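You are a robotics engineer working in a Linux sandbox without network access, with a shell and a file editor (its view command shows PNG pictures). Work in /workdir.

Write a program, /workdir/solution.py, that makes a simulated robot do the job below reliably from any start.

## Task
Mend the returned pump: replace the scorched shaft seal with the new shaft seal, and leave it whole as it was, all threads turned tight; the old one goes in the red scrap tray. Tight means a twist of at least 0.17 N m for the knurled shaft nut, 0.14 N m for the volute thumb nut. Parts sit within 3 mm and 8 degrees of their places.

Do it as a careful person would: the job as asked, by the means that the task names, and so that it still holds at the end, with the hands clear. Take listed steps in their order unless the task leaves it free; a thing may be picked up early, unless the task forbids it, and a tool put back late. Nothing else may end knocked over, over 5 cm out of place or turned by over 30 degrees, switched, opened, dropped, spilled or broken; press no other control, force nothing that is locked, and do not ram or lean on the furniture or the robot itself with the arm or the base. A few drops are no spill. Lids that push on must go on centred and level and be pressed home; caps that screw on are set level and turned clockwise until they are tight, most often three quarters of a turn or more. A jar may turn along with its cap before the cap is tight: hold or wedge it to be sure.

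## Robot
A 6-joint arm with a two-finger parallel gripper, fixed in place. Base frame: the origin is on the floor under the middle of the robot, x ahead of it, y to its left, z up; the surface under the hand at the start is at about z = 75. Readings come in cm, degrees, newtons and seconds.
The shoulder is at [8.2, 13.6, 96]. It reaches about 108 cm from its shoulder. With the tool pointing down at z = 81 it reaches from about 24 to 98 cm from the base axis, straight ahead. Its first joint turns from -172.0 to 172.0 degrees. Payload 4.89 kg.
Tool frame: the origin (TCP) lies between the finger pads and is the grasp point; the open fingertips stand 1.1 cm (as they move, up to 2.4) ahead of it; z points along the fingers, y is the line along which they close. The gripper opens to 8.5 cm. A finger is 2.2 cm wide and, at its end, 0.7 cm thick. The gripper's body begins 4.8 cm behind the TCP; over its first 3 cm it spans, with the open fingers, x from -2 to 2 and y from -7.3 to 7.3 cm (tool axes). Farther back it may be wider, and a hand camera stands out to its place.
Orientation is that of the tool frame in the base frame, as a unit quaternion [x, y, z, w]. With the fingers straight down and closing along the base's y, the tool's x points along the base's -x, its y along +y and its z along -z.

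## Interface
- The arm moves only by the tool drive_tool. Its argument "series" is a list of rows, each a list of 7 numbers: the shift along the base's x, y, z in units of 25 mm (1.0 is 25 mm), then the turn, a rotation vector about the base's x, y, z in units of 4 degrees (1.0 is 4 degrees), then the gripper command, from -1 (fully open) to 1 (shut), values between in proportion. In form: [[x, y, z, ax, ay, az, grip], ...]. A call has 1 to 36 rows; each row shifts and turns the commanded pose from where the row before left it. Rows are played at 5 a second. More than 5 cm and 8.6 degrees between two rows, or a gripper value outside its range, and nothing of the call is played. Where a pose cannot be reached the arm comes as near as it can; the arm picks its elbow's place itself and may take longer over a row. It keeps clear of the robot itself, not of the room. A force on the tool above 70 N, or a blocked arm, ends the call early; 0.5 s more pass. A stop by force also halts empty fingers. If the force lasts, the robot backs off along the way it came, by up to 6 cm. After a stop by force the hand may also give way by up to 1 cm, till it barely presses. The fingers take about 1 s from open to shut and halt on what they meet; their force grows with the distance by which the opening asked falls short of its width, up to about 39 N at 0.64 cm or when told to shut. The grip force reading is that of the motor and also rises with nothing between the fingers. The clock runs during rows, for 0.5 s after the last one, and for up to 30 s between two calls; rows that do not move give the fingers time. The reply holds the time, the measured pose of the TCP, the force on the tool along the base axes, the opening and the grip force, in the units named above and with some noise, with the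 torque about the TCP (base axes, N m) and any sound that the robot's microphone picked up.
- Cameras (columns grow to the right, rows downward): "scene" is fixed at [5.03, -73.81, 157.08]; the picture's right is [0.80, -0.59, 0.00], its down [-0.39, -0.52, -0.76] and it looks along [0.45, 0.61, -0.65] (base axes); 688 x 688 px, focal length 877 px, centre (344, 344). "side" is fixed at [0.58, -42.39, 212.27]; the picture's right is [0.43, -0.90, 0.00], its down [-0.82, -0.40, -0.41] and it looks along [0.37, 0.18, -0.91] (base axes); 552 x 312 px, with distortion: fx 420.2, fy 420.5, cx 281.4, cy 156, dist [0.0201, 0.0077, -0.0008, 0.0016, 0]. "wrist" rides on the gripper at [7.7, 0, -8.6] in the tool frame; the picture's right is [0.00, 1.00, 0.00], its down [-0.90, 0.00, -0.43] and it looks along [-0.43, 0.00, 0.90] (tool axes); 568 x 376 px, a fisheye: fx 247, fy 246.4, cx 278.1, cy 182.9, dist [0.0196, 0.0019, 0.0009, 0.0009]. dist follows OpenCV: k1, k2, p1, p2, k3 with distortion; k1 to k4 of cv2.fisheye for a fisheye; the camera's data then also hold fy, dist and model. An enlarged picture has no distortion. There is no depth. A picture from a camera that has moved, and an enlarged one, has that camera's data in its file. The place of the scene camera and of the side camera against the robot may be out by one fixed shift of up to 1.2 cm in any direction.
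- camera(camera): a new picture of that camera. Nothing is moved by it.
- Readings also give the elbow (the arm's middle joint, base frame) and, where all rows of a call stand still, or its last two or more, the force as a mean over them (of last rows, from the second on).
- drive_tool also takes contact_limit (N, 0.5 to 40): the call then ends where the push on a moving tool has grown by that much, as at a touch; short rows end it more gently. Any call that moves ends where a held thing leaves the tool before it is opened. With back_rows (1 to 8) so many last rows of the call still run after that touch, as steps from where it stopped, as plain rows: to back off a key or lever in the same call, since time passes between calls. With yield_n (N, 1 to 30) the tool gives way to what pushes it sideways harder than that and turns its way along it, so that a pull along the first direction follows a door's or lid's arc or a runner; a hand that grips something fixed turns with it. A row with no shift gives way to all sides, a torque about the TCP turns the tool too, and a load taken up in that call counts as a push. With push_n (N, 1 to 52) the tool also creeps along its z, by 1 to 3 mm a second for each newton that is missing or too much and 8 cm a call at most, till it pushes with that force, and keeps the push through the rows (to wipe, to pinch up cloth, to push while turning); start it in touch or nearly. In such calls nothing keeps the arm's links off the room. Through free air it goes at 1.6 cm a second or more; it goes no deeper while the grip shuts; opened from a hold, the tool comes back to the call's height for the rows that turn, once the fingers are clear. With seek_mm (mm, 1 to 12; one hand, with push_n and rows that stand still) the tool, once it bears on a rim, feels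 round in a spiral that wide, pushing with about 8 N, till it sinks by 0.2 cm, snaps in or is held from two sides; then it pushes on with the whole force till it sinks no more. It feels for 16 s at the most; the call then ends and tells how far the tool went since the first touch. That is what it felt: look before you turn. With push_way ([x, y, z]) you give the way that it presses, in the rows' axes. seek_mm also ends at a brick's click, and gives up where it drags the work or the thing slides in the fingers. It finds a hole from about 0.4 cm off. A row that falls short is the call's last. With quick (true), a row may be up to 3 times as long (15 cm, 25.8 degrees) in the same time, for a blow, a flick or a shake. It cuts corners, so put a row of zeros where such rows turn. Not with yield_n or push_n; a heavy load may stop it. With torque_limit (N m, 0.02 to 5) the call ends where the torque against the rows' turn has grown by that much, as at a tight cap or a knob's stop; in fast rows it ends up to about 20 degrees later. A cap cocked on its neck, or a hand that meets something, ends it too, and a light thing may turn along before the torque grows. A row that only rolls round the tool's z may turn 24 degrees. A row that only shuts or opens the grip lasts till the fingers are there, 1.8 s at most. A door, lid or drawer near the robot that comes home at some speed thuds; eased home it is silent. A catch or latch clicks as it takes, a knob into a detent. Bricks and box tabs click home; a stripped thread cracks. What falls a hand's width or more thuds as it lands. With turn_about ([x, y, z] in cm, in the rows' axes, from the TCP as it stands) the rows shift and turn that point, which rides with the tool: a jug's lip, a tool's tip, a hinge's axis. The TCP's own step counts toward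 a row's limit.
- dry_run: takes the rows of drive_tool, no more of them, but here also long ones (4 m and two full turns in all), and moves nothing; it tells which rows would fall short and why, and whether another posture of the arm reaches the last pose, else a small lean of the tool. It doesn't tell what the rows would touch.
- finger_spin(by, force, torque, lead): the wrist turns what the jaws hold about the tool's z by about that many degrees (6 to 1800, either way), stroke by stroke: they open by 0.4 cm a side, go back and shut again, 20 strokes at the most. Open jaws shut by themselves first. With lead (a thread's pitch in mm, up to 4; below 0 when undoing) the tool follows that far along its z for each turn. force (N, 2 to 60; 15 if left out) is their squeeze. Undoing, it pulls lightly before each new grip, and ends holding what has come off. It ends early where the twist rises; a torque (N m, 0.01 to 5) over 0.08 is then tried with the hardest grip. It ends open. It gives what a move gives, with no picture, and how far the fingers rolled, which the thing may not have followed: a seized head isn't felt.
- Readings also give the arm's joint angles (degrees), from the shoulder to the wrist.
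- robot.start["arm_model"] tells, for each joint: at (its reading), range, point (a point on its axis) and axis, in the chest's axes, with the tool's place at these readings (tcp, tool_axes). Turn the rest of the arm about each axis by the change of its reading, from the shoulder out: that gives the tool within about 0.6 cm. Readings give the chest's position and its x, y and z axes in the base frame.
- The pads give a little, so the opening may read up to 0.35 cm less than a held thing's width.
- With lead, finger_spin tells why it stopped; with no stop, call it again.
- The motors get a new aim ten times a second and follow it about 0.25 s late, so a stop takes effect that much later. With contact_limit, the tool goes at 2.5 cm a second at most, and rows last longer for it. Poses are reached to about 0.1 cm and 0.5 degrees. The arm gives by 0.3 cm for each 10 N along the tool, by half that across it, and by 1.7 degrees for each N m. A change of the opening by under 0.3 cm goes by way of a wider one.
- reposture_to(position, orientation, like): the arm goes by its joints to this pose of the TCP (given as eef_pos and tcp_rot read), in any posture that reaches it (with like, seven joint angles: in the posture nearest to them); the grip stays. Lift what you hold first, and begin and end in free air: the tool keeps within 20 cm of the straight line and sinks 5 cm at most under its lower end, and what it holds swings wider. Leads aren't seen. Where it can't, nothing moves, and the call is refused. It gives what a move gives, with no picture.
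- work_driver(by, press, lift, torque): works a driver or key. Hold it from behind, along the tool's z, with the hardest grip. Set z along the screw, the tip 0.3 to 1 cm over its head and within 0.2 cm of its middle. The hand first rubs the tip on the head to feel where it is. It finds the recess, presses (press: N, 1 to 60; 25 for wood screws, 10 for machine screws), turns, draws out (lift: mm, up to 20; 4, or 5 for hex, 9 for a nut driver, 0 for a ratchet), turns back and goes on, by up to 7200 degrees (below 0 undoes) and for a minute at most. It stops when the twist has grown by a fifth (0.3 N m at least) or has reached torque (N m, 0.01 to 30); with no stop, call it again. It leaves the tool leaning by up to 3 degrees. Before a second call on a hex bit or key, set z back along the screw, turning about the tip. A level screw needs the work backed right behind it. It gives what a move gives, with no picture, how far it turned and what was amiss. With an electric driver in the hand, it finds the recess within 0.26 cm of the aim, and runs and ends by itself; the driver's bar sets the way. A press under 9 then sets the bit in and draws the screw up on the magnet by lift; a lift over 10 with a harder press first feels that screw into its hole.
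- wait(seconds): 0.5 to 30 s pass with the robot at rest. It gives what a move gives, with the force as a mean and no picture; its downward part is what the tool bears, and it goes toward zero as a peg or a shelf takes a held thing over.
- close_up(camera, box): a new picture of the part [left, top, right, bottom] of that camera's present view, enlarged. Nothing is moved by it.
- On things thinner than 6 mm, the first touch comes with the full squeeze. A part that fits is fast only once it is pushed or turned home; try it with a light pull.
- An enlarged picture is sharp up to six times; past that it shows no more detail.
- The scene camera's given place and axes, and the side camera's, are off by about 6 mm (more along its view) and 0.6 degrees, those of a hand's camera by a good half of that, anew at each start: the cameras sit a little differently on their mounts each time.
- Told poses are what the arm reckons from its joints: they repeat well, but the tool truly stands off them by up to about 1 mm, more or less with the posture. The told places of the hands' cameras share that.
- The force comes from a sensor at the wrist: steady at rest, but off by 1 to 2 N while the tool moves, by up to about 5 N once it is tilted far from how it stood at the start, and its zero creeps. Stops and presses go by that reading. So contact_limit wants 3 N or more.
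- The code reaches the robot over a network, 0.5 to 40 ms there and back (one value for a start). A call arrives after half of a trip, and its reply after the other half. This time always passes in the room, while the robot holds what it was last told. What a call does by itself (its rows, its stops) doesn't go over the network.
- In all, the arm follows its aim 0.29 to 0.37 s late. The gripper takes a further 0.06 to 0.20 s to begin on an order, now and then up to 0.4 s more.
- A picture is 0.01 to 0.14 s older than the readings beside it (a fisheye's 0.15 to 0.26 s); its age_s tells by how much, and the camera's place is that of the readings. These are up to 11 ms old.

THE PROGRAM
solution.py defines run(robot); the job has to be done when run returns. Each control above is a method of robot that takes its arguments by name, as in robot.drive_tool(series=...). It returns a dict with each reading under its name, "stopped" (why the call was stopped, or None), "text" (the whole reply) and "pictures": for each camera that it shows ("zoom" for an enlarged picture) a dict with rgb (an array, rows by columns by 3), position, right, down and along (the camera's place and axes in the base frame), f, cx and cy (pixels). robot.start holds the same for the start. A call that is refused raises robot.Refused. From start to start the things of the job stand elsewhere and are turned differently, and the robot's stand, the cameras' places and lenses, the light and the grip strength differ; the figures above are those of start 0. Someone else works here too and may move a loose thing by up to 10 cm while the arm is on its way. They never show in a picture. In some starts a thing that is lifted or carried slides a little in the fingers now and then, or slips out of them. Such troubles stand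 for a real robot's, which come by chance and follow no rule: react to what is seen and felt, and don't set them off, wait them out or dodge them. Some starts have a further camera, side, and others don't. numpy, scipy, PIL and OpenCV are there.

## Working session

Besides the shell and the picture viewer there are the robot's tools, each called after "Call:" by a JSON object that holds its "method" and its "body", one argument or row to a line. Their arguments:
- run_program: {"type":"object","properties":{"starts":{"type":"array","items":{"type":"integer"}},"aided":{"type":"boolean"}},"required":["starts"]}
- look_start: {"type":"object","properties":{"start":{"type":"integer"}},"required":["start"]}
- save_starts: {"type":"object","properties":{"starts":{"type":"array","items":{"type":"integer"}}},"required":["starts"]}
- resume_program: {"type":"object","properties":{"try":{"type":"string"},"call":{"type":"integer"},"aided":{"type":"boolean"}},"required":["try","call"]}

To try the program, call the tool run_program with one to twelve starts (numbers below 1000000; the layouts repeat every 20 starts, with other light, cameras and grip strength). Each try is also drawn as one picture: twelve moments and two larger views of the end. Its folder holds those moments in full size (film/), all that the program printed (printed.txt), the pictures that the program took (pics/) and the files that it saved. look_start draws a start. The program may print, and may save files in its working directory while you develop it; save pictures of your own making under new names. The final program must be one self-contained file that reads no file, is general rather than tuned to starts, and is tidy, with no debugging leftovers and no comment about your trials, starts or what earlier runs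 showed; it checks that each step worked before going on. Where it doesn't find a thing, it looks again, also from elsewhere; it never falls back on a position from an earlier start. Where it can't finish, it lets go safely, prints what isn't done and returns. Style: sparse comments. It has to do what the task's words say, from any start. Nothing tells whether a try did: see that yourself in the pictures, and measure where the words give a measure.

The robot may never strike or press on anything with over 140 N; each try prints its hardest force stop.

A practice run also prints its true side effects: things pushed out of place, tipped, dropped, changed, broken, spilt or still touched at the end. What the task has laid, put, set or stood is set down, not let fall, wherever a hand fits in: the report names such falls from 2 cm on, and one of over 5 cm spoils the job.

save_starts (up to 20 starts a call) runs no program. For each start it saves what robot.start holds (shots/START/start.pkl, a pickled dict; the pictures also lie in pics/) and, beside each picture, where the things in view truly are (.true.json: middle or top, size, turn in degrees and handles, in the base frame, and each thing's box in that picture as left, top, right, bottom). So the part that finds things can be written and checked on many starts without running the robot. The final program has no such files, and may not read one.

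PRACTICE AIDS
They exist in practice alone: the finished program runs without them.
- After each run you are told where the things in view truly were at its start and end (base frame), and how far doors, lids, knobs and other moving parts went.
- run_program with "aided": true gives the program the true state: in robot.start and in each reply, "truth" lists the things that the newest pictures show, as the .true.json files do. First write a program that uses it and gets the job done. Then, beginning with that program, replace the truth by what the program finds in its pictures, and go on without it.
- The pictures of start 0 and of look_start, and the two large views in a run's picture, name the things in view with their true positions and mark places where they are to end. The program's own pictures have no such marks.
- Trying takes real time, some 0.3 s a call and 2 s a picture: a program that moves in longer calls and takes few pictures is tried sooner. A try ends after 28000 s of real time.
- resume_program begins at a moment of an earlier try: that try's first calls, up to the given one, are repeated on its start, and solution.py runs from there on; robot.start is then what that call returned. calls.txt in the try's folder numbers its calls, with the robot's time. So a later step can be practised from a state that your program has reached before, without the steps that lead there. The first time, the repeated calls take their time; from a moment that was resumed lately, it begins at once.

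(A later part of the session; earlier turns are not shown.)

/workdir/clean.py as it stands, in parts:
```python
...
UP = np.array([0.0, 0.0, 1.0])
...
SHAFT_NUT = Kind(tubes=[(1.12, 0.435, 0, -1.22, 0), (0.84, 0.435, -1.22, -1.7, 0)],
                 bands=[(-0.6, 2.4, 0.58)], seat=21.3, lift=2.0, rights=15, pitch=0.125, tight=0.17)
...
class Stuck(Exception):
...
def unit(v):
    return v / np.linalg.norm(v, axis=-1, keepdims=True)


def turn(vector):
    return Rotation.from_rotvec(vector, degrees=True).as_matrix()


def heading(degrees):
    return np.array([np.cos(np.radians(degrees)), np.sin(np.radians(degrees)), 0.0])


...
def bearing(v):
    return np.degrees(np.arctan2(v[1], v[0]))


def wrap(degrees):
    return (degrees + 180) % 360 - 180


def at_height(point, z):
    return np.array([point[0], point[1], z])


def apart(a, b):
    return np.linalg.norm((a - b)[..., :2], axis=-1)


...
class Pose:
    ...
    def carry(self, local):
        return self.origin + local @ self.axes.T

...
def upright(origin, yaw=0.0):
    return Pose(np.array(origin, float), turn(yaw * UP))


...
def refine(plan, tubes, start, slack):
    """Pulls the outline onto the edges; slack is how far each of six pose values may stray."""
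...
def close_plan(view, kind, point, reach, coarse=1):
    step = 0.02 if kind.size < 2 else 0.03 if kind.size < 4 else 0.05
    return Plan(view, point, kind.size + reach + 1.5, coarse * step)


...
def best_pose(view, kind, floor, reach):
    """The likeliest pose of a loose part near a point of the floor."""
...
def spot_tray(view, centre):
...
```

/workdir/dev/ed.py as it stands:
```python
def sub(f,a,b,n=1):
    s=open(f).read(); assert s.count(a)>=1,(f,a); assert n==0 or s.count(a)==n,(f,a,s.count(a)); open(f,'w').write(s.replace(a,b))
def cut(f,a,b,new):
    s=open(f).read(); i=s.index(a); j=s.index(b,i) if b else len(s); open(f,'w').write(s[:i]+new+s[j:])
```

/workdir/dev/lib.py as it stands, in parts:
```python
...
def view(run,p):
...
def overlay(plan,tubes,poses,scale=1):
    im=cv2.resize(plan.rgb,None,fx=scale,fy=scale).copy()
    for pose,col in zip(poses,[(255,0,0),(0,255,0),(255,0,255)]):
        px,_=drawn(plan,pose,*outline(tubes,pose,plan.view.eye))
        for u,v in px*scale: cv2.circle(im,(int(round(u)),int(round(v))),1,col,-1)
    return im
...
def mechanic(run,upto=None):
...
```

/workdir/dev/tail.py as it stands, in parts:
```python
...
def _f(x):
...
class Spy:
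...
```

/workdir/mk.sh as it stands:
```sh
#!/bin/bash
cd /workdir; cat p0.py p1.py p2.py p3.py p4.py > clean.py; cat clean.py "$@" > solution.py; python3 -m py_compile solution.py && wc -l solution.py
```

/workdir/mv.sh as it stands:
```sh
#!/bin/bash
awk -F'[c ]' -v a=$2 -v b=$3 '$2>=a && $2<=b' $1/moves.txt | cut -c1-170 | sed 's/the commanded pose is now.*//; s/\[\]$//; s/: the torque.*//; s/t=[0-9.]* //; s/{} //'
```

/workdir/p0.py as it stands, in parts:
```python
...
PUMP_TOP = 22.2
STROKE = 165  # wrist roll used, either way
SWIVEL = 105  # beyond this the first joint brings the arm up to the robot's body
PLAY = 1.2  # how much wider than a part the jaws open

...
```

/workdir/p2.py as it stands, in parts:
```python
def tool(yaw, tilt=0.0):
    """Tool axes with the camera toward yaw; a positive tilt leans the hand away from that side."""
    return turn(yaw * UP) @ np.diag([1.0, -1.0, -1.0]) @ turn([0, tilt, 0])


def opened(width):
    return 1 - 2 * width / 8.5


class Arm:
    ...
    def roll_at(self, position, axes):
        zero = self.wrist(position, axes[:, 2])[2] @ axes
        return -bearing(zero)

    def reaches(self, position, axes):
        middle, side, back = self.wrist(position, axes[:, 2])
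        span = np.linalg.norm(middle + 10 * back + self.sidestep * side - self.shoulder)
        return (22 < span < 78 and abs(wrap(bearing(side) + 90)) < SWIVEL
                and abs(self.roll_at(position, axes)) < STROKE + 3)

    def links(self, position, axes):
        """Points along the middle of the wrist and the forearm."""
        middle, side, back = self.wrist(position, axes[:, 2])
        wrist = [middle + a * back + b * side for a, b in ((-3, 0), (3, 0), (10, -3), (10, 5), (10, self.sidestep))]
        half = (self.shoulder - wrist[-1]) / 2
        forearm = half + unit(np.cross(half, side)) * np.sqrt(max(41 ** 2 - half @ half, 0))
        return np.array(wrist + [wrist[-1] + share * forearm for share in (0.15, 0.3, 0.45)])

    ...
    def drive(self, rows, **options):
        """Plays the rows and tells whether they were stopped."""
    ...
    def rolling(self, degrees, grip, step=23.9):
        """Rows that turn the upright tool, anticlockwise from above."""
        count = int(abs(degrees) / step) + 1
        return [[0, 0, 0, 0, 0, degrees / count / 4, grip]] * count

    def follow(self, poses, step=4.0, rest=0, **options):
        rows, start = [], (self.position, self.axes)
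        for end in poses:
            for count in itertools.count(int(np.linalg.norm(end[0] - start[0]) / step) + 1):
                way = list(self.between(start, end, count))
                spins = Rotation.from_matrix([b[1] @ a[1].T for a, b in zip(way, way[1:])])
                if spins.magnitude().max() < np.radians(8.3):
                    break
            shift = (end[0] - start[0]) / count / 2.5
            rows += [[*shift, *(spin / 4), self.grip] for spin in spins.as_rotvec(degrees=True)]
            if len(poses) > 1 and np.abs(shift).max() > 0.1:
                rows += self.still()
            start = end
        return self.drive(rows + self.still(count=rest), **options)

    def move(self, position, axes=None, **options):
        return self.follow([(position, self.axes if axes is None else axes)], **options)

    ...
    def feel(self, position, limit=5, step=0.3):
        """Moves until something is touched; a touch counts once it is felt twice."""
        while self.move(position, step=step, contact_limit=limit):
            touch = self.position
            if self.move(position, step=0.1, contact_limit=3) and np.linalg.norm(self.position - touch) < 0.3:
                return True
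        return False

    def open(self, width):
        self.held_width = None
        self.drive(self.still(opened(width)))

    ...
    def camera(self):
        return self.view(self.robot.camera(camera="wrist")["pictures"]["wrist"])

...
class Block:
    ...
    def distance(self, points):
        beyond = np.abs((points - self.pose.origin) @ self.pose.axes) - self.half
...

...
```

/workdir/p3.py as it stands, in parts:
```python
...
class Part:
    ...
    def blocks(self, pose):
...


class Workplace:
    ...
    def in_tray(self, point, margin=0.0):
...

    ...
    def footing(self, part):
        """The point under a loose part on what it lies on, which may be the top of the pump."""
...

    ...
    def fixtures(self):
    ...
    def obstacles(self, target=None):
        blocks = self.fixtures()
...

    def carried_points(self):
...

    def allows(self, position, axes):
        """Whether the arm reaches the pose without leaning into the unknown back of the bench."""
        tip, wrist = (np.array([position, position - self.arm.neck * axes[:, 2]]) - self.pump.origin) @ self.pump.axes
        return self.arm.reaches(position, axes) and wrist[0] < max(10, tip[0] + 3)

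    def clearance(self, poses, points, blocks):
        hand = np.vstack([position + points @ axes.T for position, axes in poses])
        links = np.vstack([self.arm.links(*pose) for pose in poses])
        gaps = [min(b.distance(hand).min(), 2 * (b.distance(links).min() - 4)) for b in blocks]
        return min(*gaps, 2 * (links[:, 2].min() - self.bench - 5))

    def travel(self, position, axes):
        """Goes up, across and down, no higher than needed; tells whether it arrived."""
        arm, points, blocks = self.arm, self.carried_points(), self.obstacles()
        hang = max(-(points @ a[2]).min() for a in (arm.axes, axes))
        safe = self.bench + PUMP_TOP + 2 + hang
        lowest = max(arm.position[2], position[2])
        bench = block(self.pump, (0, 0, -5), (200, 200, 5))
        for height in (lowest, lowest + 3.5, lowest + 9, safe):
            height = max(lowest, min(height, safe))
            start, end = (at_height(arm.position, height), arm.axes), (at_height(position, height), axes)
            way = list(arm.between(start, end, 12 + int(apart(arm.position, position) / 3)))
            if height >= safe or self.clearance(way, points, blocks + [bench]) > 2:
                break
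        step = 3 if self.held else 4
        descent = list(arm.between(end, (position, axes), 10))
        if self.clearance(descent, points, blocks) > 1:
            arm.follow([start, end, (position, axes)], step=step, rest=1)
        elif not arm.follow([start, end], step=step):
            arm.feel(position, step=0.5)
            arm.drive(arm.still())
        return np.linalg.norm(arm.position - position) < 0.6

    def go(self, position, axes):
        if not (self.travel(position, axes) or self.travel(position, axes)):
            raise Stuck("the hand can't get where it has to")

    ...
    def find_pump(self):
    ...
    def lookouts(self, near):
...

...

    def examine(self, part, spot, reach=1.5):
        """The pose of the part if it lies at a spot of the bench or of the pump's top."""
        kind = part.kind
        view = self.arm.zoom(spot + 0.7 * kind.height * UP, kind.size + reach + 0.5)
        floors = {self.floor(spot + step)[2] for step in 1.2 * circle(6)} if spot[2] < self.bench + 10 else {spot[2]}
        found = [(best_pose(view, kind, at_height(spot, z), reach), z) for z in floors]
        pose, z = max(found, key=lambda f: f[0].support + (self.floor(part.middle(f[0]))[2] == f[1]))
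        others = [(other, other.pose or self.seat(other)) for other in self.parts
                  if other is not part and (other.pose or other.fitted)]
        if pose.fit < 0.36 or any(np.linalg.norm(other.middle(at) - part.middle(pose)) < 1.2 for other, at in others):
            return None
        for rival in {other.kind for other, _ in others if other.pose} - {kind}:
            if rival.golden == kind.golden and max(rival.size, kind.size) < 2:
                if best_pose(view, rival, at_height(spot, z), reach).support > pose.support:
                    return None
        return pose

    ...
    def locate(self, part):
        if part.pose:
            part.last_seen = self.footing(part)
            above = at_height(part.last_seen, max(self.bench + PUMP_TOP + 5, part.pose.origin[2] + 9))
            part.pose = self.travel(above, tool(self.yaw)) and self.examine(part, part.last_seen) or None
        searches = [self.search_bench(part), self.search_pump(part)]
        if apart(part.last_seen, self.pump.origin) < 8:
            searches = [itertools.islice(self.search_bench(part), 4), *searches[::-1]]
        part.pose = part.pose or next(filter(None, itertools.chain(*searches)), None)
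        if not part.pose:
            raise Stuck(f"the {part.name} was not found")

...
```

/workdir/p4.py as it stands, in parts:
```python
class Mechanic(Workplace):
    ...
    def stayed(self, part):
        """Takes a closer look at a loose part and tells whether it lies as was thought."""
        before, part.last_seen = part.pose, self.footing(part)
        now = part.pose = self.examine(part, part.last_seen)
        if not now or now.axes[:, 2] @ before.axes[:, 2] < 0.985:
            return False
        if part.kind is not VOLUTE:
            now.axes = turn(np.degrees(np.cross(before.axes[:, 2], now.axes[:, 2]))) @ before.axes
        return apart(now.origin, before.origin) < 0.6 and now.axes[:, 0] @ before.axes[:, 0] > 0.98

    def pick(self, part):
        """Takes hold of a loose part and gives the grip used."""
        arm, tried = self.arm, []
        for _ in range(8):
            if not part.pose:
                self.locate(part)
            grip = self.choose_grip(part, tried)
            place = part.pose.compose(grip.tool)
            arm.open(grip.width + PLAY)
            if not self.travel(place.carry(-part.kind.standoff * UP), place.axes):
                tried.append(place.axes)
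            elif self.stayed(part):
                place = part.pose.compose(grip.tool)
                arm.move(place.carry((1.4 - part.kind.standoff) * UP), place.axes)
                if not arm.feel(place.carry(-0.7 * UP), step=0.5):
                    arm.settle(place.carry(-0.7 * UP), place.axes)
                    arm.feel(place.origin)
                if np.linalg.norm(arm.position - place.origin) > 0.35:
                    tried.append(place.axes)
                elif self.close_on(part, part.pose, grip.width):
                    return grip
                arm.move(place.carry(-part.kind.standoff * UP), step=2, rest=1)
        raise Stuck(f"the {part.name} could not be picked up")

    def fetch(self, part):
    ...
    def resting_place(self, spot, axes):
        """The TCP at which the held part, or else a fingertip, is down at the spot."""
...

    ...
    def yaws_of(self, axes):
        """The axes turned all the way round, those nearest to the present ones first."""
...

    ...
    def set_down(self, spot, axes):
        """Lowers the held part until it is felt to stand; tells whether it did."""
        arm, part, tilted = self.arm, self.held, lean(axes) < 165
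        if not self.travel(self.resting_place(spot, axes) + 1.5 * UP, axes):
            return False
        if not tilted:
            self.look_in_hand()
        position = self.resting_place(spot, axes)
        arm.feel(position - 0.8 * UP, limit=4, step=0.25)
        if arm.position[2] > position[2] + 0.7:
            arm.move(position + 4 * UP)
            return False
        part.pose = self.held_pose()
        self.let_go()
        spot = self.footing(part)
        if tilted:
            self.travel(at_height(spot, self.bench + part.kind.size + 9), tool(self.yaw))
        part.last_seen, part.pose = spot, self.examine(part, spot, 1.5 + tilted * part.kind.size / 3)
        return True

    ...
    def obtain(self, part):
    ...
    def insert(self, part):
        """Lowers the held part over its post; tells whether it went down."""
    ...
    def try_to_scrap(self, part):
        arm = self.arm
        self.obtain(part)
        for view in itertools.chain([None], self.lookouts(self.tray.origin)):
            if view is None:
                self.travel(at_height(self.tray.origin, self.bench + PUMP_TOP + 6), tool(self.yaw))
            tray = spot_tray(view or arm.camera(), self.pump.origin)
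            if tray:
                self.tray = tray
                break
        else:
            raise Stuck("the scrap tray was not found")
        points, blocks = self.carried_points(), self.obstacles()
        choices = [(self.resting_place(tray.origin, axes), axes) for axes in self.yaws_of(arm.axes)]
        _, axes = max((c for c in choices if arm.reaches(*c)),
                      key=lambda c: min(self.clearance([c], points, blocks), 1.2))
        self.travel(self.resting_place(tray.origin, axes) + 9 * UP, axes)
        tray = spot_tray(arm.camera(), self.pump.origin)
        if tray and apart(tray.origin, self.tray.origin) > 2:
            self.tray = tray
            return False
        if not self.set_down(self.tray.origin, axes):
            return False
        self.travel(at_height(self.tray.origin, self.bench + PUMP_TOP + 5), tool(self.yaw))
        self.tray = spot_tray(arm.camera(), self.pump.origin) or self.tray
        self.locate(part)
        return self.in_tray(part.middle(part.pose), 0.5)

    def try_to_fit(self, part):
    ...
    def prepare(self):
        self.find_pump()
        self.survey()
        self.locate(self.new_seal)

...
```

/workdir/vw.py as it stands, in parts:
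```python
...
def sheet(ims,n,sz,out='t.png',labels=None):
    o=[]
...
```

View /workdir/runs/021_start112/film.png

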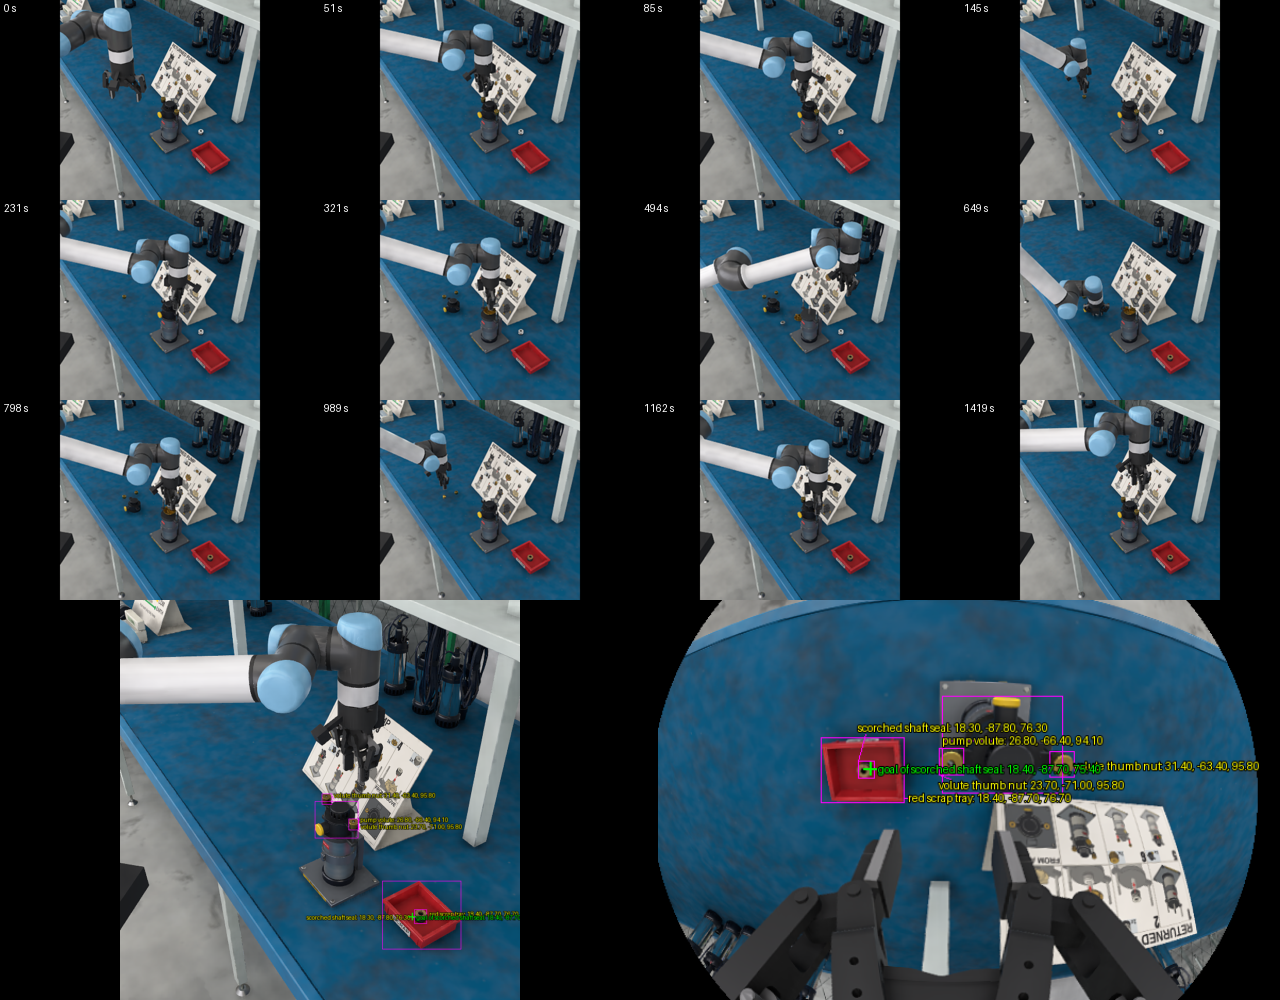

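```bash
cd /workdir && grep -n "^56[3-9]\|^57[0-6]" runs/021_start112/calls.txt | cut -c1-200; cat > dev/t10.py <<'E'
from lib import *
m=mechanic('021_start112',567)
a=m.arm
print(a.shoulder,a.neck,a.sidestep)
for p,ax in (((63.3,-23.9,77.3),tool(-60,60)),((63.89,-23.93,77.32),tool(-75,60))):
    p=np.array(p)
    L=a.links(p,ax); print(L); print((L-m.pump.origin)@m.pump.axes)
    print([round(b.distance(L).min(),1) for b in m.fixtures()])
st=a.robot.start; print(st['arm_model'])
E
cd dev && python3 t10.py; grep -h "^c56[6-8]" ../runs/021_start112/moves.txt | cut -c1-400
```

```text
563:563 948.5 s drive_tool
564:564 948.5 s close_up
565:565 952.1 s drive_tool
566:566 953.7 s drive_tool
567:567 955.9 s drive_tool
568:568 960.6 s drive_tool
569:569 961.8 s drive_tool
570:570 962.6 s drive_tool
571:571 964.5 s drive_tool
572:572 964.6 s close_up
573:573 968.3 s drive_tool
574:574 969.9 s drive_tool
575:575 971.1 s drive_tool
576:576 972.7 s drive_tool
[ 6.01 -0.01 96.  ] 24.20677 13.389935
[[ 54.42  -6.44  91.84]
 [ 51.21  -5.05  86.97]
 [ 48.66  -0.67  81.28]
 [ 45.47  -8.01  81.28]
 [ 42.13 -15.7   81.28]
 [ 41.12 -15.26  87.33]
 [ 40.1  -14.82  93.38]
 [ 39.09 -14.38  99.43]]
[[-24.18  61.89  16.89]
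 [-27.43  60.6   12.02]
 [-32.33  61.87   6.33]
 [-29.37  54.44   6.33]
 [-26.27  46.65   6.33]
 [-27.29  46.24  12.38]
 [-28.32  45.83  18.43]
 [-29.35  45.42  24.48]]
c566 t=953.7 n=5 {'contact_limit': 5} p=[63.2, -23.59, 77.57] q7=-159.6 F=[0.6, 0.8, -3.2] Tz=-0.07 w=3.4 []
c567 t=955.9 n=3 {'contact_limit': 5} p=[62.98, -23.32, 78.47] q7=-159.5 F=[0.6, 0.9, -3.5] Tz=-0.1 w=3.4 ['the forearm leant on something, up to 93 N', 'hardest press of base, trunk or arm so far: 92 N', 'stopped in row 3: the arm was blocked (forearm on something outside); the commanded pose is now the measured o']
c568 t=960.6 n=16 {'contact_limit': 3} p=[63.02, -23.56, 78.57] q7=-159.6 F=[0.6, 0.8, -3.5] Tz=-0.08 w=3.4 ['the forearm leant on something, up to 77 N', 'hardest press of base, trunk or arm so far: 92 N', 'stopped in row 16: the arm was blocked (forearm on something outside); the commanded pose is now the measured ']Traceback (most recent call last):
  File "/workdir/dev/t10.py", line 8, in <module>
    print([round(b.distance(L).min(),1) for b in m.fixtures()])
                                                 ~~~~~~~~~~^^
  File "/workdir/clean.py", line 778, in fixtures
    blocks += part.blocks(self.seat(part)) if part.fitted else []
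                          ~~~~~~~~~^^^^^^
  File "/workdir/clean.py", line 748, in seat
    return Pose(at_height(part.post, self.bench + part.kind.seat + rise), self.pump.axes)
                ~~~~~~~~~^^^^^^^^^^^^^^^^^^^^^^^^^^^^^^^^^^^^^^^^^^^^^^^
  File "/workdir/clean.py", line 117, in at_height
    return np.array([point[0], point[1], z])
                     ~~~~~^^^
TypeError: 'NoneType' object is not subscriptable
```

```bash
cd /workdir && grep -n " c3[4-9][0-9] " runs/021_start112/log.txt | sed 's/  */ /g' | cut -c1-200; grep -n -B4 -A4 "stayed.*False" runs/021_start111/log.txt | sed 's/  */ /g' | cut -c1-200;  grep -n " c4[89][0-9] \| c50[0-9] " runs/021_start101/log.txt | sed 's/  */ /g' | cut -c1-200; ./mv.sh runs/021_start101 484 496
```

```text
134: [549 c341 p72] look_in_hand [] -> None P([ 0.04 -0. 1.83] z=[-0. 0. -1.] yaw=134.8 fit=0.66) TRUE d=[-0.01 -0.04 -0.07] tilt=0
135: [555 c345 p72] insert [impeller] -> True rise -0.02
136: [560 c350 p73] on_post [impeller] -> P([ 27.54 -67.14 94.64] z=[0. 0. 1.] yaw=-45.2 fit=0.67) 
137:[560 c350 p73] try_to_fit [impeller] -> True 
138: [563 c352 p74] examine [shaft nut [ 34.64 -51.67 74.95]] -> P([ 34.73 -51.74 76.65] z=[0. 0. 1.] yaw=0.0 fit=0.71) 
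139: [563 c352 p74] locate [shaft nut] -> None 
140: [563 c352 p74] choose_grip [shaft nut []] -> G(gain2 w2.4 ang0 o[-0. -0. 1.2] relR(0,0)) 
141: [568 c355 p75] examine [shaft nut [ 34.73 -51.74 74.95]] -> None 
142: [568 c355 p75] stayed [shaft nut] -> False 
143: [573 c358 p77] examine [shaft nut [ 40.73 -46.94 74.95] 1.392] -> P([ 41.08 -47.05 76.65] z=[0. 0. 1.] yaw=0.0 fit=0.64) 
144: [573 c358 p77] locate [shaft nut] -> None 
145: [573 c358 p77] choose_grip [shaft nut []] -> G(gain0 w2.4 ang15 o[-0.45 -0.12 1.14] relR(15,15)) 
146: [582 c361 p78] examine [shaft nut [ 41.08 -47.05 74.95]] -> P([ 41.81 -47.13 77.24] z=[0.16 0.12 0.98] yaw=51.8 fit=0.55) 
147: [582 c361 p78] stayed [shaft nut] -> False 
148: [582 c361 p78] choose_grip [shaft nut []] -> G(gain2 w2.4 ang0 o[-0. -0. 1.2] relR(0,0)) 
149: [592 c364 p79] examine [shaft nut [ 41.68 -47.24 74.95]] -> P([ 41.02 -46.94 76.65] z=[0. 0. 1.] yaw=0.0 fit=0.69) 
150: [592 c364 p79] stayed [shaft nut] -> False 
151: [592 c364 p79] choose_grip [shaft nut []] -> G(gain0 w2.4 ang22 o[-0.53 -0.14 1.12] relR(15,22)) 
152: [602 c367 p80] examine [shaft nut [ 41.02 -46.94 74.95]] -> P([ 42.08 -47.09 77.21] z=[0.12 0.06 0.99] yaw=51.9 fit=0.59) 
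153: [602 c367 p80] stayed [shaft nut] -> False 
154: [602 c367 p80] choose_grip [shaft nut []] -> G(gain2 w2.4 ang0 o[-0. -0. 1.2] relR(0,0)) 
155: [612 c370 p81] examine [shaft nut [ 41.98 -47.15 74.95]] -> P([ 41.01 -46.95 76.65] z=[0. 0. 1.] yaw=0.0 fit=0.69) 
156: [612 c370 p81] stayed [shaft nut] -> False 
157: [612 c370 p81] choose_grip [shaft nut []] -> G(gain0 w2.4 ang22 o[-0.53 -0.14 1.12] relR(15,22)) 
158: [623 c373 p82] examine [shaft nut [ 41.01 -46.95 74.95]] -> P([ 42.07 -47.1 77.21] z=[0.06 0.11 0.99] yaw=51.6 fit=0.52) 
159: [623 c373 p82] stayed [shaft nut] -> False 
160: [623 c373 p82] choose_grip [shaft nut []] -> G(gain2 w2.4 ang0 o[-0. -0. 1.2] relR(0,0)) 
161: [633 c376 p83] examine [shaft nut [ 42.01 -47.19 74.95]] -> P([ 40.98 -46.94 76.65] z=[0. 0. 1.] yaw=0.0 fit=0.73) 
162: [633 c376 p83] stayed [shaft nut] -> False 
163: [633 c376 p83] choose_grip [shaft nut []] -> G(gain0 w2.4 ang22 o[-0.53 -0.14 1.12] relR(15,22)) 
164: [644 c379 p84] examine [shaft nut [ 40.98 -46.94 74.95]] -> P([ 40.98 -46.94 76.65] z=[0. 0. 1.] yaw=0.0 fit=0.46) 
165: [644 c379 p84] stayed [shaft nut] -> True 
166: [651 c384 p85] look_in_hand [] -> None P([0.05 0.03 1.16] z=[ 0.39 -0. -0.92] yaw=16.3 fit=0.46) TRUE d=[ 0.07 -0.03 -0.08] tilt=0
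167: [651 c384 p85] close_on [shaft nut P([ 40.98 -46.94 76.65] z=[0. 0. 1.] yaw=0.0 fit=0.46) 2.4] -> True 
168: [651 c384 p85] pick [shaft nut] -> G(gain0 w2.4 ang22 o[-0.53 -0.14 1.12] relR(15,22)) 
169: [651 c384 p85] free_spot [R(15,22) []] -> [[ 36.08 -50.26 74.95] R(15,22)] 
170: [665 c391 p86] examine [shaft nut [ 36.03 -50.25 74.95] 1.8733333333333333] -> P([ 36.11 -50.24 76.65] z=[0. 0. 1.] yaw=0.0 fit=0.72) 
171: [665 c391 p86] set_down [[ 36.08 -50.26 74.95] R(15,22)] -> True 
172: [665 c391 p86] choose_grip [shaft nut []] -> G(gain2 w2.4 ang0 o[-0. -0. 1.2] relR(0,0)) 
173: [669 c394 p87] examine [shaft nut [ 36.11 -50.24 74.95]] -> P([ 36.09 -50.23 76.65] z=[0. 0. 1.] yaw=0.0 fit=0.70) 
174: [669 c394 p87] stayed [shaft nut] -> True 
114- [734 c439 p63] stayed [volute] -> True 
115- [744 c444 p63] close_on [volute P([ 42.5 -32.52 81.26] z=[0. 0. 1.] yaw=-45.0 fit=0.56) 4.4] -> False 
116- [746 c445 p63] choose_grip [volute []] -> G(gain2 w4.4 ang0 o[-0. -0. 0.5] relR(0,0)) 
117- [748 c448 p64] examine [volute [ 42.5 -32.52 75.06]] -> None 
118: [748 c448 p64] stayed [volute] -> False 
119- [755 c451 p66] examine [volute [ 48.05 -37.02 75.06] 3.233] -> P([ 48.83 -37.28 81.26] z=[0. 0. 1.] yaw=-46.2 fit=0.52) 
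120- [755 c451 p66] locate [volute] -> None 
121- [755 c451 p66] choose_grip [volute []] -> G(gain2 w4.4 ang0 o[-0. -0. 0.5] relR(0,0)) 
122- [762 c454 p67] examine [volute [ 48.83 -37.28 75.06]] -> P([ 48.79 -37.25 81.26] z=[0. 0. 1.] yaw=-46.3 fit=0.54) 
145: [853 c483 p76] examine [left thumb nut [ 51.03 -31.22 75.07] 1.8533333333333333] -> P([ 50.2 -30.92 76.13] z=[-0.96 0.28 0. ] yaw=163.6 fit=0.68) 
146: [853 c483 p76] set_down [[ 51.02 -31.19 75.07] R(-15,-30)] -> True 
147: [853 c483 p76] choose_grip [left thumb nut []] -> G(gain1 w2.2 ang38 o[-1.52 0. 0.88] relR(0,-38)) 
148: [863 c486 p77] examine [left thumb nut [ 51.01 -31.16 75.07]] -> P([ 50.2 -30.96 76.13] z=[-0.97 0.23 0. ] yaw=166.4 fit=0.72) 
149: [863 c486 p77] stayed [left thumb nut] -> True 
150: [872 c491 p77] choose_grip [left thumb nut [R(-14,52)]] -> G(gain1 w2.2 ang60 o[-1.81 -0. 0.27] relR(0,-45)) 
151: [876 c494 p78] examine [left thumb nut [ 51.02 -31.16 75.07]] -> P([ 50.18 -30.92 76.13] z=[-0.97 0.25 0. ] yaw=165.6 fit=0.65) 
152: [876 c494 p78] stayed [left thumb nut] -> True 
153: [885 c500 p79] look_in_hand [] -> None P([-0.7 0.04 1.75] z=[-0.86 0.01 -0.5 ] yaw=-179.0 fit=0.50) TRUE d=[-0.02 -0.01 0.02] tilt=90
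154: [885 c500 p79] close_on [left thumb nut P([ 50.18 -30.92 76.13] z=[-0.97 0.25 0. ] yaw=163.6 fit=0.65) 2.2] -> True 
155: [885 c500 p79] pick [left thumb nut] -> G(gain1 w2.2 ang60 o[-1.81 -0. 0.27] relR(0,-45)) 
156: [885 c500 p79] free_spot [R(0,-45) []] -> [[ 51.02 -31.19 75.07] R(30,-45)] 
161: [902 c509 p81] on_post [left thumb nut] -> None 
c484 n=1 p=[51.05, -31.11, 85.15] q7=-3.1 F=[0.3, 0.3, 0.8] Tz=0.0 w=3.43 
c485 n=25 p=[46.01, -29.76, 80.21] q7=137.5 F=[-3.0, -0.6, -0.8] Tz=0.16 w=3.43 
c487 n=1 p=[47.2, -30.19, 79.38] q7=135.8 F=[-3.6, -0.2, -0.8] Tz=0.12 w=3.43 
c488 n=5 {'contact_limit': 5} p=[48.77, -30.7, 78.1] q7=138.4 F=[-3.2, 0.2, -0.6] Tz=0.06 w=3.43 
c489 n=1 p=[48.81, -30.58, 78.06] q7=137.9 F=[-3.9, 0.1, -0.7] Tz=0.08 w=3.43 
c490 n=3 {'contact_limit': 5} p=[48.8, -30.59, 78.06] q7=137.9 F=[-3.5, 0.1, -0.5] Tz=0.06 w=3.43 
c491 n=3 p=[46.07, -29.95, 80.22] q7=133.1 F=[-3.0, -0.3, -0.5] Tz=0.07 w=3.43 
c492 n=1 p=[46.08, -29.95, 80.22] q7=133.1 F=[-3.1, -0.3, -0.4] Tz=0.07 w=3.43 
c493 n=8 p=[47.83, -30.42, 81.66] q7=135.8 F=[-1.8, -0.1, -0.1] Tz=0.04 w=3.43 
c495 n=1 p=[48.56, -30.55, 80.48] q7=137.8 F=[-2.1, 0.1, 0.3] Tz=0.03 w=3.43 
c496 n=5 {'contact_limit': 5} p=[49.58, -30.67, 78.47] q7=139.0 F=[-1.2, -0.2, -0.1] Tz=0.04 w=3.43 
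```

```bash
cd /workdir && grep -h "^c4\(8[5-9]\|9[01]\) " runs/021_start101/moves.txt | cut -c1-400; cat > dev/t10.py <<'E'
from lib import *
run='021_start112'
ims=[]
for p,spot in ((78,(41.08,-47.05,74.95)),(80,(41.02,-46.94,74.95)),(79,(41.68,-47.24,74.95)),(84,(40.98,-46.94,74.95))):
    v=view(run,p); spot=np.array(spot)
    plan=close_plan(v,SHAFT_NUT,spot+0.7*1.7*UP,1.5)
    a=best_pose(v,SHAFT_NUT,spot,1.5)
    b=refine(plan,SHAFT_NUT.tubes,upright([41.0,-46.94,76.65]),[0.3,0.3,0,0,0,0])
    print(p,a.origin,a.fit,a.support,b.origin,b.fit,b.support)
    ims.append(overlay(plan,SHAFT_NUT.tubes,[a,b]))
sheet(ims)
E
cd dev; python3 t10.py; cat vw.py | head -20
```

```text
c485 t=863.3 n=25 {} p=[46.01, -29.76, 80.21] q7=137.5 F=[-3.0, -0.6, -0.8] Tz=0.16 w=3.43 []
c487 t=867.1 n=1 {} p=[47.2, -30.19, 79.38] q7=135.8 F=[-3.6, -0.2, -0.8] Tz=0.12 w=3.43 []
c488 t=868.8 n=5 {'contact_limit': 5} p=[48.77, -30.7, 78.1] q7=138.4 F=[-3.2, 0.2, -0.6] Tz=0.06 w=3.43 []
c489 t=869.7 n=1 {} p=[48.81, -30.58, 78.06] q7=137.9 F=[-3.9, 0.1, -0.7] Tz=0.08 w=3.43 []
c490 t=871.0 n=3 {'contact_limit': 5} p=[48.8, -30.59, 78.06] q7=137.9 F=[-3.5, 0.1, -0.5] Tz=0.06 w=3.43 []
c491 t=872.2 n=3 {} p=[46.07, -29.95, 80.22] q7=133.1 F=[-3.0, -0.3, -0.5] Tz=0.07 w=3.43 []
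78 [ 41.8  -47.13  77.24] 0.5445664894283934 3.3065006431974484 [ 40.97 -46.94  76.65] 0.2523792865741591 0.02691855473558403
80 [ 40.98 -46.95  76.65] 0.4497441425892944 2.2774336268781155 [ 40.98 -46.95  76.65] 0.4506857638466226 2.2881697610516816
79 [ 41.02 -46.94  76.65] 0.6929284287567233 5.011163128866907 [ 41.02 -46.94  76.65] 0.6927611891880343 5.009271029137263
84 [ 40.97 -46.94  76.65] 0.46701758823553746 2.474381209204436 [ 40.97 -46.94  76.65] 0.4715962645639523 2.5265861514958536Traceback (most recent call last):
  File "/workdir/dev/t10.py", line 11, in <module>
    sheet(ims)
    ~~~~~^^^^^
TypeError: sheet() missing 2 required positional arguments: 'n' and 'sz'
cat: vw.py: No such file or directory
```

```bash
cd /workdir/dev && cat ../vw.py | head -12; sed -i 's/^sheet(ims)/sheet(ims,2,500)/' t10.py; python3 t10.py; ls -la t.png ../t.png
```

```text
import sys,cv2,numpy as np,pickle
def sheet(ims,n,sz,out='t.png',labels=None):
    o=[]
    for i,im in enumerate(ims):
        h,w=im.shape[:2]; k=sz/max(h,w); im=cv2.resize(np.ascontiguousarray(im),(int(w*k),int(h*k)),interpolation=cv2.INTER_AREA if k<1 else cv2.INTER_CUBIC)
        if im.ndim==2: im=np.dstack([im]*3)
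        if labels: cv2.putText(im,labels[i],(3,12),0,0.4,(255,255,0),1)
        o.append(im)
    H=max(i.shape[0] for i in o)
    o=[np.pad(i,((0,H-i.shape[0]),(0,sz-i.shape[1]),(0,0))) for i in o]
    while len(o)%n: o.append(np.zeros_like(o[0]))
    cv2.imwrite(out,np.vstack([np.hstack(o[i:i+n]) for i in range(0,len(o),n)])[:,:,::-1])
78 [ 41.8  -47.13  77.24] 0.5445664894283934 3.3065006431974484 [ 40.97 -46.94  76.65] 0.2523792865741591 0.02691855473558403
80 [ 40.98 -46.95  76.65] 0.4497441425892944 2.2774336268781155 [ 40.98 -46.95  76.65] 0.4506857638466226 2.2881697610516816
79 [ 41.02 -46.94  76.65] 0.6929284287567233 5.011163128866907 [ 41.02 -46.94  76.65] 0.6927611891880343 5.009271029137263
84 [ 40.97 -46.94  76.65] 0.46701758823553746 2.474381209204436 [ 40.97 -46.94  76.65] 0.4715962645639523 2.5265861514958536
-rw-r--r-- 1 agent agent 702644 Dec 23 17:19 ../t.png
-rw-r--r-- 1 agent agent 971403 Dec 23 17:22 t.png
```

View /workdir/dev/t.png

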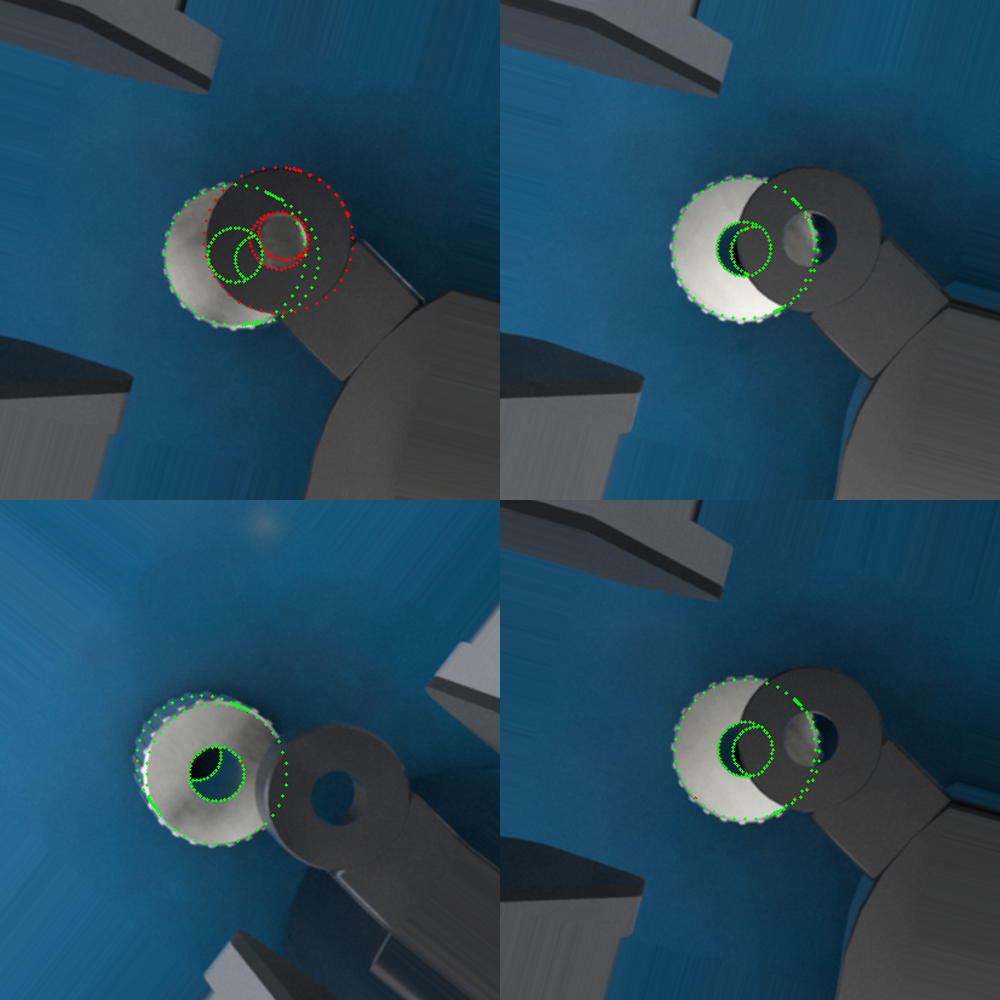

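```bash
cd /workdir && cat > dev/e1.py <<'E'
import sys; sys.path.insert(0,'dev')
from ed import *
sub('p2.py','    return 1 - 2 * width / 8.5','    return max(1 - 2 * width / 8.5, -1.0)')
cut('p2.py','    def reaches(','    def links(','''    def span(self, position, axes):
        """From the shoulder to the far end of the forearm."""
        middle, side, back = self.wrist(position, axes[:, 2])
        return np.linalg.norm(middle + 10 * back + self.sidestep * side - self.shoulder)

    def reaches(self, position, axes):
        side = self.wrist(position, axes[:, 2])[1]
        return (22 < self.span(position, axes) < SPAN and abs(wrap(bearing(side) + 90)) < SWIVEL
                and abs(self.roll_at(position, axes)) < STROKE + 3)

    def within_reach(self, position, axes):
        """The position, drawn toward the shoulder as far as the arm needs."""
        nearer = [position + step * heading(bearing(self.shoulder - position)) for step in range(30)]
        return next((p for p in nearer if self.span(p, axes) < SPAN), position)

''')
sub('p0.py','PLAY = 1.2','SPAN = 79  # nearly the full stretch of upper arm and forearm\nPLAY = 1.2')
sub('p2.py','''    def follow(self''','''    def swing_clear(self):
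        """Turns the whole arm about its first joint, away from the robot's body."""
        swivel = self.reply["joint angles"][0]
        excess = swivel - np.clip(swivel, 5 - SWIVEL, SWIVEL - 5)
        if excess:
            self.drive(self.rolling(-excess, self.grip, 2.5), turn_about=(self.shoulder - self.position).tolist())

    def follow(self''')
sub('p2.py','''            touch = self.position
            if self.move(position, step=0.1, contact_limit=3) and np.linalg.norm(self.position - touch) < 0.3:
                return True''','''            touch = self.position
            if "blocked" in self.reply["stopped"]:
                return True
            if self.move(position, step=0.1, contact_limit=3) and np.linalg.norm(self.position - touch) < 0.3:
                return True''')
cut('p3.py','    def allows(','    def travel(','''    def allows(self, position, axes):
        """Whether the arm reaches the pose, clear of the bench and without leaning into its unknown back."""
        tip, wrist = (np.array([position, position - self.arm.neck * axes[:, 2]]) - self.pump.origin) @ self.pump.axes
        return (self.arm.reaches(position, axes) and wrist[0] < max(10, tip[0] + 3)
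                and self.arm.links(position, axes)[:, 2].min() > self.bench + 9)

    def clearance(self, poses, points, blocks):
        hand = np.vstack([position + points @ axes.T for position, axes in poses])
        links = np.vstack([self.arm.links(*pose) for pose in poses])
        return min(min(b.distance(hand).min(), 2 * (b.distance(links).min() - 5.5)) for b in blocks)

''')
sub('p3.py','''            start, end = (at_height(arm.position, height), arm.axes), (at_height(position, height), axes)
''','''            start, end = ((arm.within_reach(at_height(p, height), a), a)
                          for p, a in ((arm.position, arm.axes), (position, axes)))
''')
sub('p3.py','''    def go(self''','''    def hover(self, point, height):
        """Takes the upright hand over a point, or as near to it as the arm reaches."""
        axes = tool(self.yaw)
        return self.travel(self.arm.within_reach(at_height(point, height), axes), axes)

    def go(self''')
sub('p3.py','''            above = at_height(part.last_seen, max(self.bench + PUMP_TOP + 5, part.pose.origin[2] + 9))
            part.pose = self.travel(above, tool(self.yaw)) and self.examine(part, part.last_seen) or None
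''','''            self.hover(part.last_seen, max(self.bench + PUMP_TOP + 5, part.pose.origin[2] + 9))
            part.pose = self.examine(part, part.last_seen)
''')
sub('p3.py','''    def examine(self''','''    def hidden(self, part, pose):
        """Whether another loose part stands between the hand's camera and the middle of this one."""
        middle, eye = part.middle(pose), self.arm.pose.carry(self.arm.mount.origin)
        ray = middle + unit(eye - middle) * np.arange(0, 12, 0.25)[:, None]
        return any(b.distance(ray).min() < 0 for other in self.parts if other.pose and other is not part
                   for b in other.blocks(other.pose))

    def examine(self''')
sub('p3.py','''        if pose.fit < 0.36 or any(np.linalg.norm(other.middle(at) - part.middle(pose)) < 1.2 for other, at in others):
            return None
''','''        if pose.fit < 0.36 or self.hidden(part, pose):
            return None
        if any(np.linalg.norm(other.middle(at) - part.middle(pose)) < 1.2 for other, at in others):
            return None
''')
sub('p4.py','''        before, part.last_seen = part.pose, self.footing(part)
''','''        before, part.last_seen = part.pose, self.footing(part)
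        if self.hidden(part, before):
            return True
''')
sub('p4.py','''                arm.move(place.carry(-part.kind.standoff * UP), step=2, rest=1)
        raise''','''                arm.move(place.carry(-part.kind.standoff * UP), step=2, rest=1)
                self.locate(part)
        raise''')
sub('p4.py',"self.travel(at_height(spot, self.bench + part.kind.size + 9), tool(self.yaw))","self.hover(spot, self.bench + part.kind.size + 9)")
sub('p4.py',"self.travel(at_height(self.tray.origin, self.bench + PUMP_TOP + 6), tool(self.yaw))","self.hover(self.tray.origin, self.bench + PUMP_TOP + 6)")
sub('p4.py',"self.travel(at_height(self.tray.origin, self.bench + PUMP_TOP + 5), tool(self.yaw))","self.hover(self.tray.origin, self.bench + PUMP_TOP + 5)")
sub('p4.py','''        self.find_pump()
''','''        self.arm.swing_clear()
        self.find_pump()
''')
E
python3 dev/e1.py && ./mk.sh dev/tail.py; grep -n "try_to_scrap" -A32 p4.py | head -50
```

```text
1524 solution.py
291:    def try_to_scrap(self, part):
292-        arm = self.arm
293-        self.obtain(part)
294-        for view in itertools.chain([None], self.lookouts(self.tray.origin)):
295-            if view is None:
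296-                self.hover(self.tray.origin, self.bench + PUMP_TOP + 6)
297-            tray = spot_tray(view or arm.camera(), self.pump.origin)
298-            if tray:
299-                self.tray = tray
300-                break
301-        else:
302-            raise Stuck("the scrap tray was not found")
303-        points, blocks = self.carried_points(), self.obstacles()
304-        choices = [(self.resting_place(tray.origin, axes), axes) for axes in self.yaws_of(arm.axes)]
305-        _, axes = max((c for c in choices if arm.reaches(*c)),
306-                      key=lambda c: min(self.clearance([c], points, blocks), 1.2))
307-        self.travel(self.resting_place(tray.origin, axes) + 9 * UP, axes)
308-        tray = spot_tray(arm.camera(), self.pump.origin)
309-        if tray and apart(tray.origin, self.tray.origin) > 2:
310-            self.tray = tray
311-            return False
312-        if not self.set_down(self.tray.origin, axes):
313-            return False
314-        self.hover(self.tray.origin, self.bench + PUMP_TOP + 5)
315-        self.tray = spot_tray(arm.camera(), self.pump.origin) or self.tray
316-        self.locate(part)
317-        return self.in_tray(part.middle(part.pose), 0.5)
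318-
319-    def try_to_fit(self, part):
320-        self.obtain(part)
321-        if not self.insert(part):
322-            self.park()
323-            return False
--
364:                *each("put the {} in the scrap tray", self.try_to_scrap, self.old_seal),
365-                *each("fit the {}", self.try_to_fit, self.new_seal, self.impeller, self.shaft_nut),
366-                *each("tighten the {}", self.try_to_tighten, self.shaft_nut),
367-                *each("fit the {}", self.try_to_fit, self.volute, *self.thumb_nuts),
368-                ("tighten the thumb nuts", self.try_to_tighten, *self.thumb_nuts)]
369-
370-    def withdraw(self):
371-        arm = self.arm
372-        if self.held:
373-            try:
374-                self.park()
375-            except (Stuck, Dropped):
376-                pass
377-            self.let_go()
378-        arm.open(max(arm.reply["grip_width"], 4.5))
379-        arm.move(at_height(arm.position, max(arm.position[2], BENCH + 36)))
```

```bash
cd /workdir && cat > dev/e2.py <<'E'
import sys; sys.path.insert(0,'dev')
from ed import *
cut('p4.py','    def try_to_scrap(','    def try_to_fit(','''    def try_to_scrap(self, part):
        arm = self.arm
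        self.obtain(part)
        self.find_tray()
        spot, points, blocks = self.tray.origin, self.carried_points(), self.obstacles()
        outward = unit(np.cross(spot - arm.shoulder, UP))
        choices = [turn(tilt * outward) @ axes for tilt in (0, 12, 24) for axes in self.yaws_of(arm.axes)]
        choices = [axes for axes in choices if arm.reaches(self.resting_place(spot, axes) + 4 * UP, axes)]
        if not choices:
            raise Stuck("the scrap tray is out of reach")
        axes = max(choices, key=lambda a: min(self.clearance([(self.resting_place(spot, a), a)], points, blocks), 1.2))
        self.travel(arm.within_reach(self.resting_place(spot, axes) + 9 * UP, axes), axes)
        tray = spot_tray(arm.camera(), self.pump.origin)
        if tray and apart(tray.origin, spot) > 2:
            self.tray = tray
            return False
        if not self.set_down(spot, axes):
            return False
        self.find_tray()
        self.locate(part)
        return self.in_tray(part.middle(part.pose), 0.5)

''')
sub('p3.py','''    def hidden(self''','''    def find_tray(self):
        self.hover(self.tray.origin, self.bench + PUMP_TOP + 5)
        for view in itertools.chain([self.arm.camera()], self.lookouts(self.tray.origin)):
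            if tray := spot_tray(view, self.pump.origin):
                self.tray = tray
                return
        raise Stuck("the scrap tray was not found")

    def hidden(self''')
E
python3 dev/e2.py && ./mk.sh dev/tail.py; grep -h "try_to.*RAISED Dropped" runs/0{1,2}*/log.txt | sed 's/  */ /g' | sort | uniq -c; for r in runs/02*; do echo $r $(grep -h "left the" $r/moves.txt | sed 's/ n=.* p=/ /; s/ q7.*row/ row/; s/: the held.*//' | tr '\n' ';'); done
```

```text
1526 solution.py
      7  try_to_fit [left thumb nut] RAISED Dropped 
      1  try_to_fit [right thumb nut] RAISED Dropped 
      4  try_to_fit [shaft nut] RAISED Dropped 
      1  try_to_fit [volute] RAISED Dropped 
      1  try_to_remove [impeller] RAISED Dropped 
      2  try_to_remove [left thumb nut] RAISED Dropped 
      1  try_to_remove [right thumb nut] RAISED Dropped 
      1  try_to_remove [shaft nut] RAISED Dropped 
runs/020_start26 c672 t=1153.3 [45.59, -22.85, 102.16] row 13;c695 t=1196.2 [47.1, -21.99, 81.02] row 22;
runs/020_start3 c81 t=139.1 [47.36, -20.54, 93.28] row 25;c104 t=172.9 [47.51, -20.65, 81.46] row 8;c385 t=669.2 [20.85, -51.89, 102.1] row 17;c580 t=995.2 [47.38, -20.56, 101.89] row 12;
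runs/020_start7 c227 t=407.1 [34.53, -58.07, 102.76] row 9;
runs/020_start8
runs/021_start101 c456 t=796.4 [27.83, -59.92, 101.84] row 26;c501 t=886.9 [50.38, -30.67, 82.55] row 7;c524 t=927.6 [51.25, -31.8, 92.46] row 8;
runs/021_start102
runs/021_start104
runs/021_start105
runs/021_start109 c315 t=535.5 [20.75, -55.22, 102.31] row 15;
runs/021_start110
runs/021_start111
runs/021_start112 c136 t=238.0 [60.18, -40.44, 79.27] row 29;c550 t=919.9 [54.44, -34.79, 102.03] row 12;
runs/021_start113 c310 t=539.7 [41.84, -37.43, 95.03] row 9;c332 t=575.8 [38.83, -38.89, 82.69] row 7;
runs/021_start114
runs/021_start115
runs/021_start7
```

```bash
cd /workdir && cat > dev/prep.py <<'E'


def run(robot):
    m = Mechanic(Spy(robot))
    print('q', robot.start['joint angles'])
    m.prepare()
    print('ok', m.arm.reply['time_s'], _f(m.pump), _f(m.new_seal.pose))
    if apart(m.pump.origin, np.array([27.8-3.8, -59.9-3.8, 0])) < 2:
        arm = m.arm
        ax = tool(-14, 52.5); p = np.array([49.35, -30.72, 77.63])
        arm.open(3.4)
        m.travel(p - 4.2 * ax[:, 2], ax)
        for d in (2.8, 0.7, 0.3, 0):
            arm.move(p - d * ax[:, 2], step=0.4, contact_limit=5)
            print(d, p - d * ax[:, 2], arm.reply['text'])
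E
./mk.sh dev/tail.py dev/prep.py; grep measure_pump runs/021_start101/log.txt
```

```text
1541 solution.py
  [33 c24 p13] measure_pump [] -> True [ 0.12 -0.35 -0.47 -0.06  0.01 -0.09] P([ 24.06 -63.64  75.07] z=[0. 0. 1.] yaw=-45.2 fit=0.00)
```

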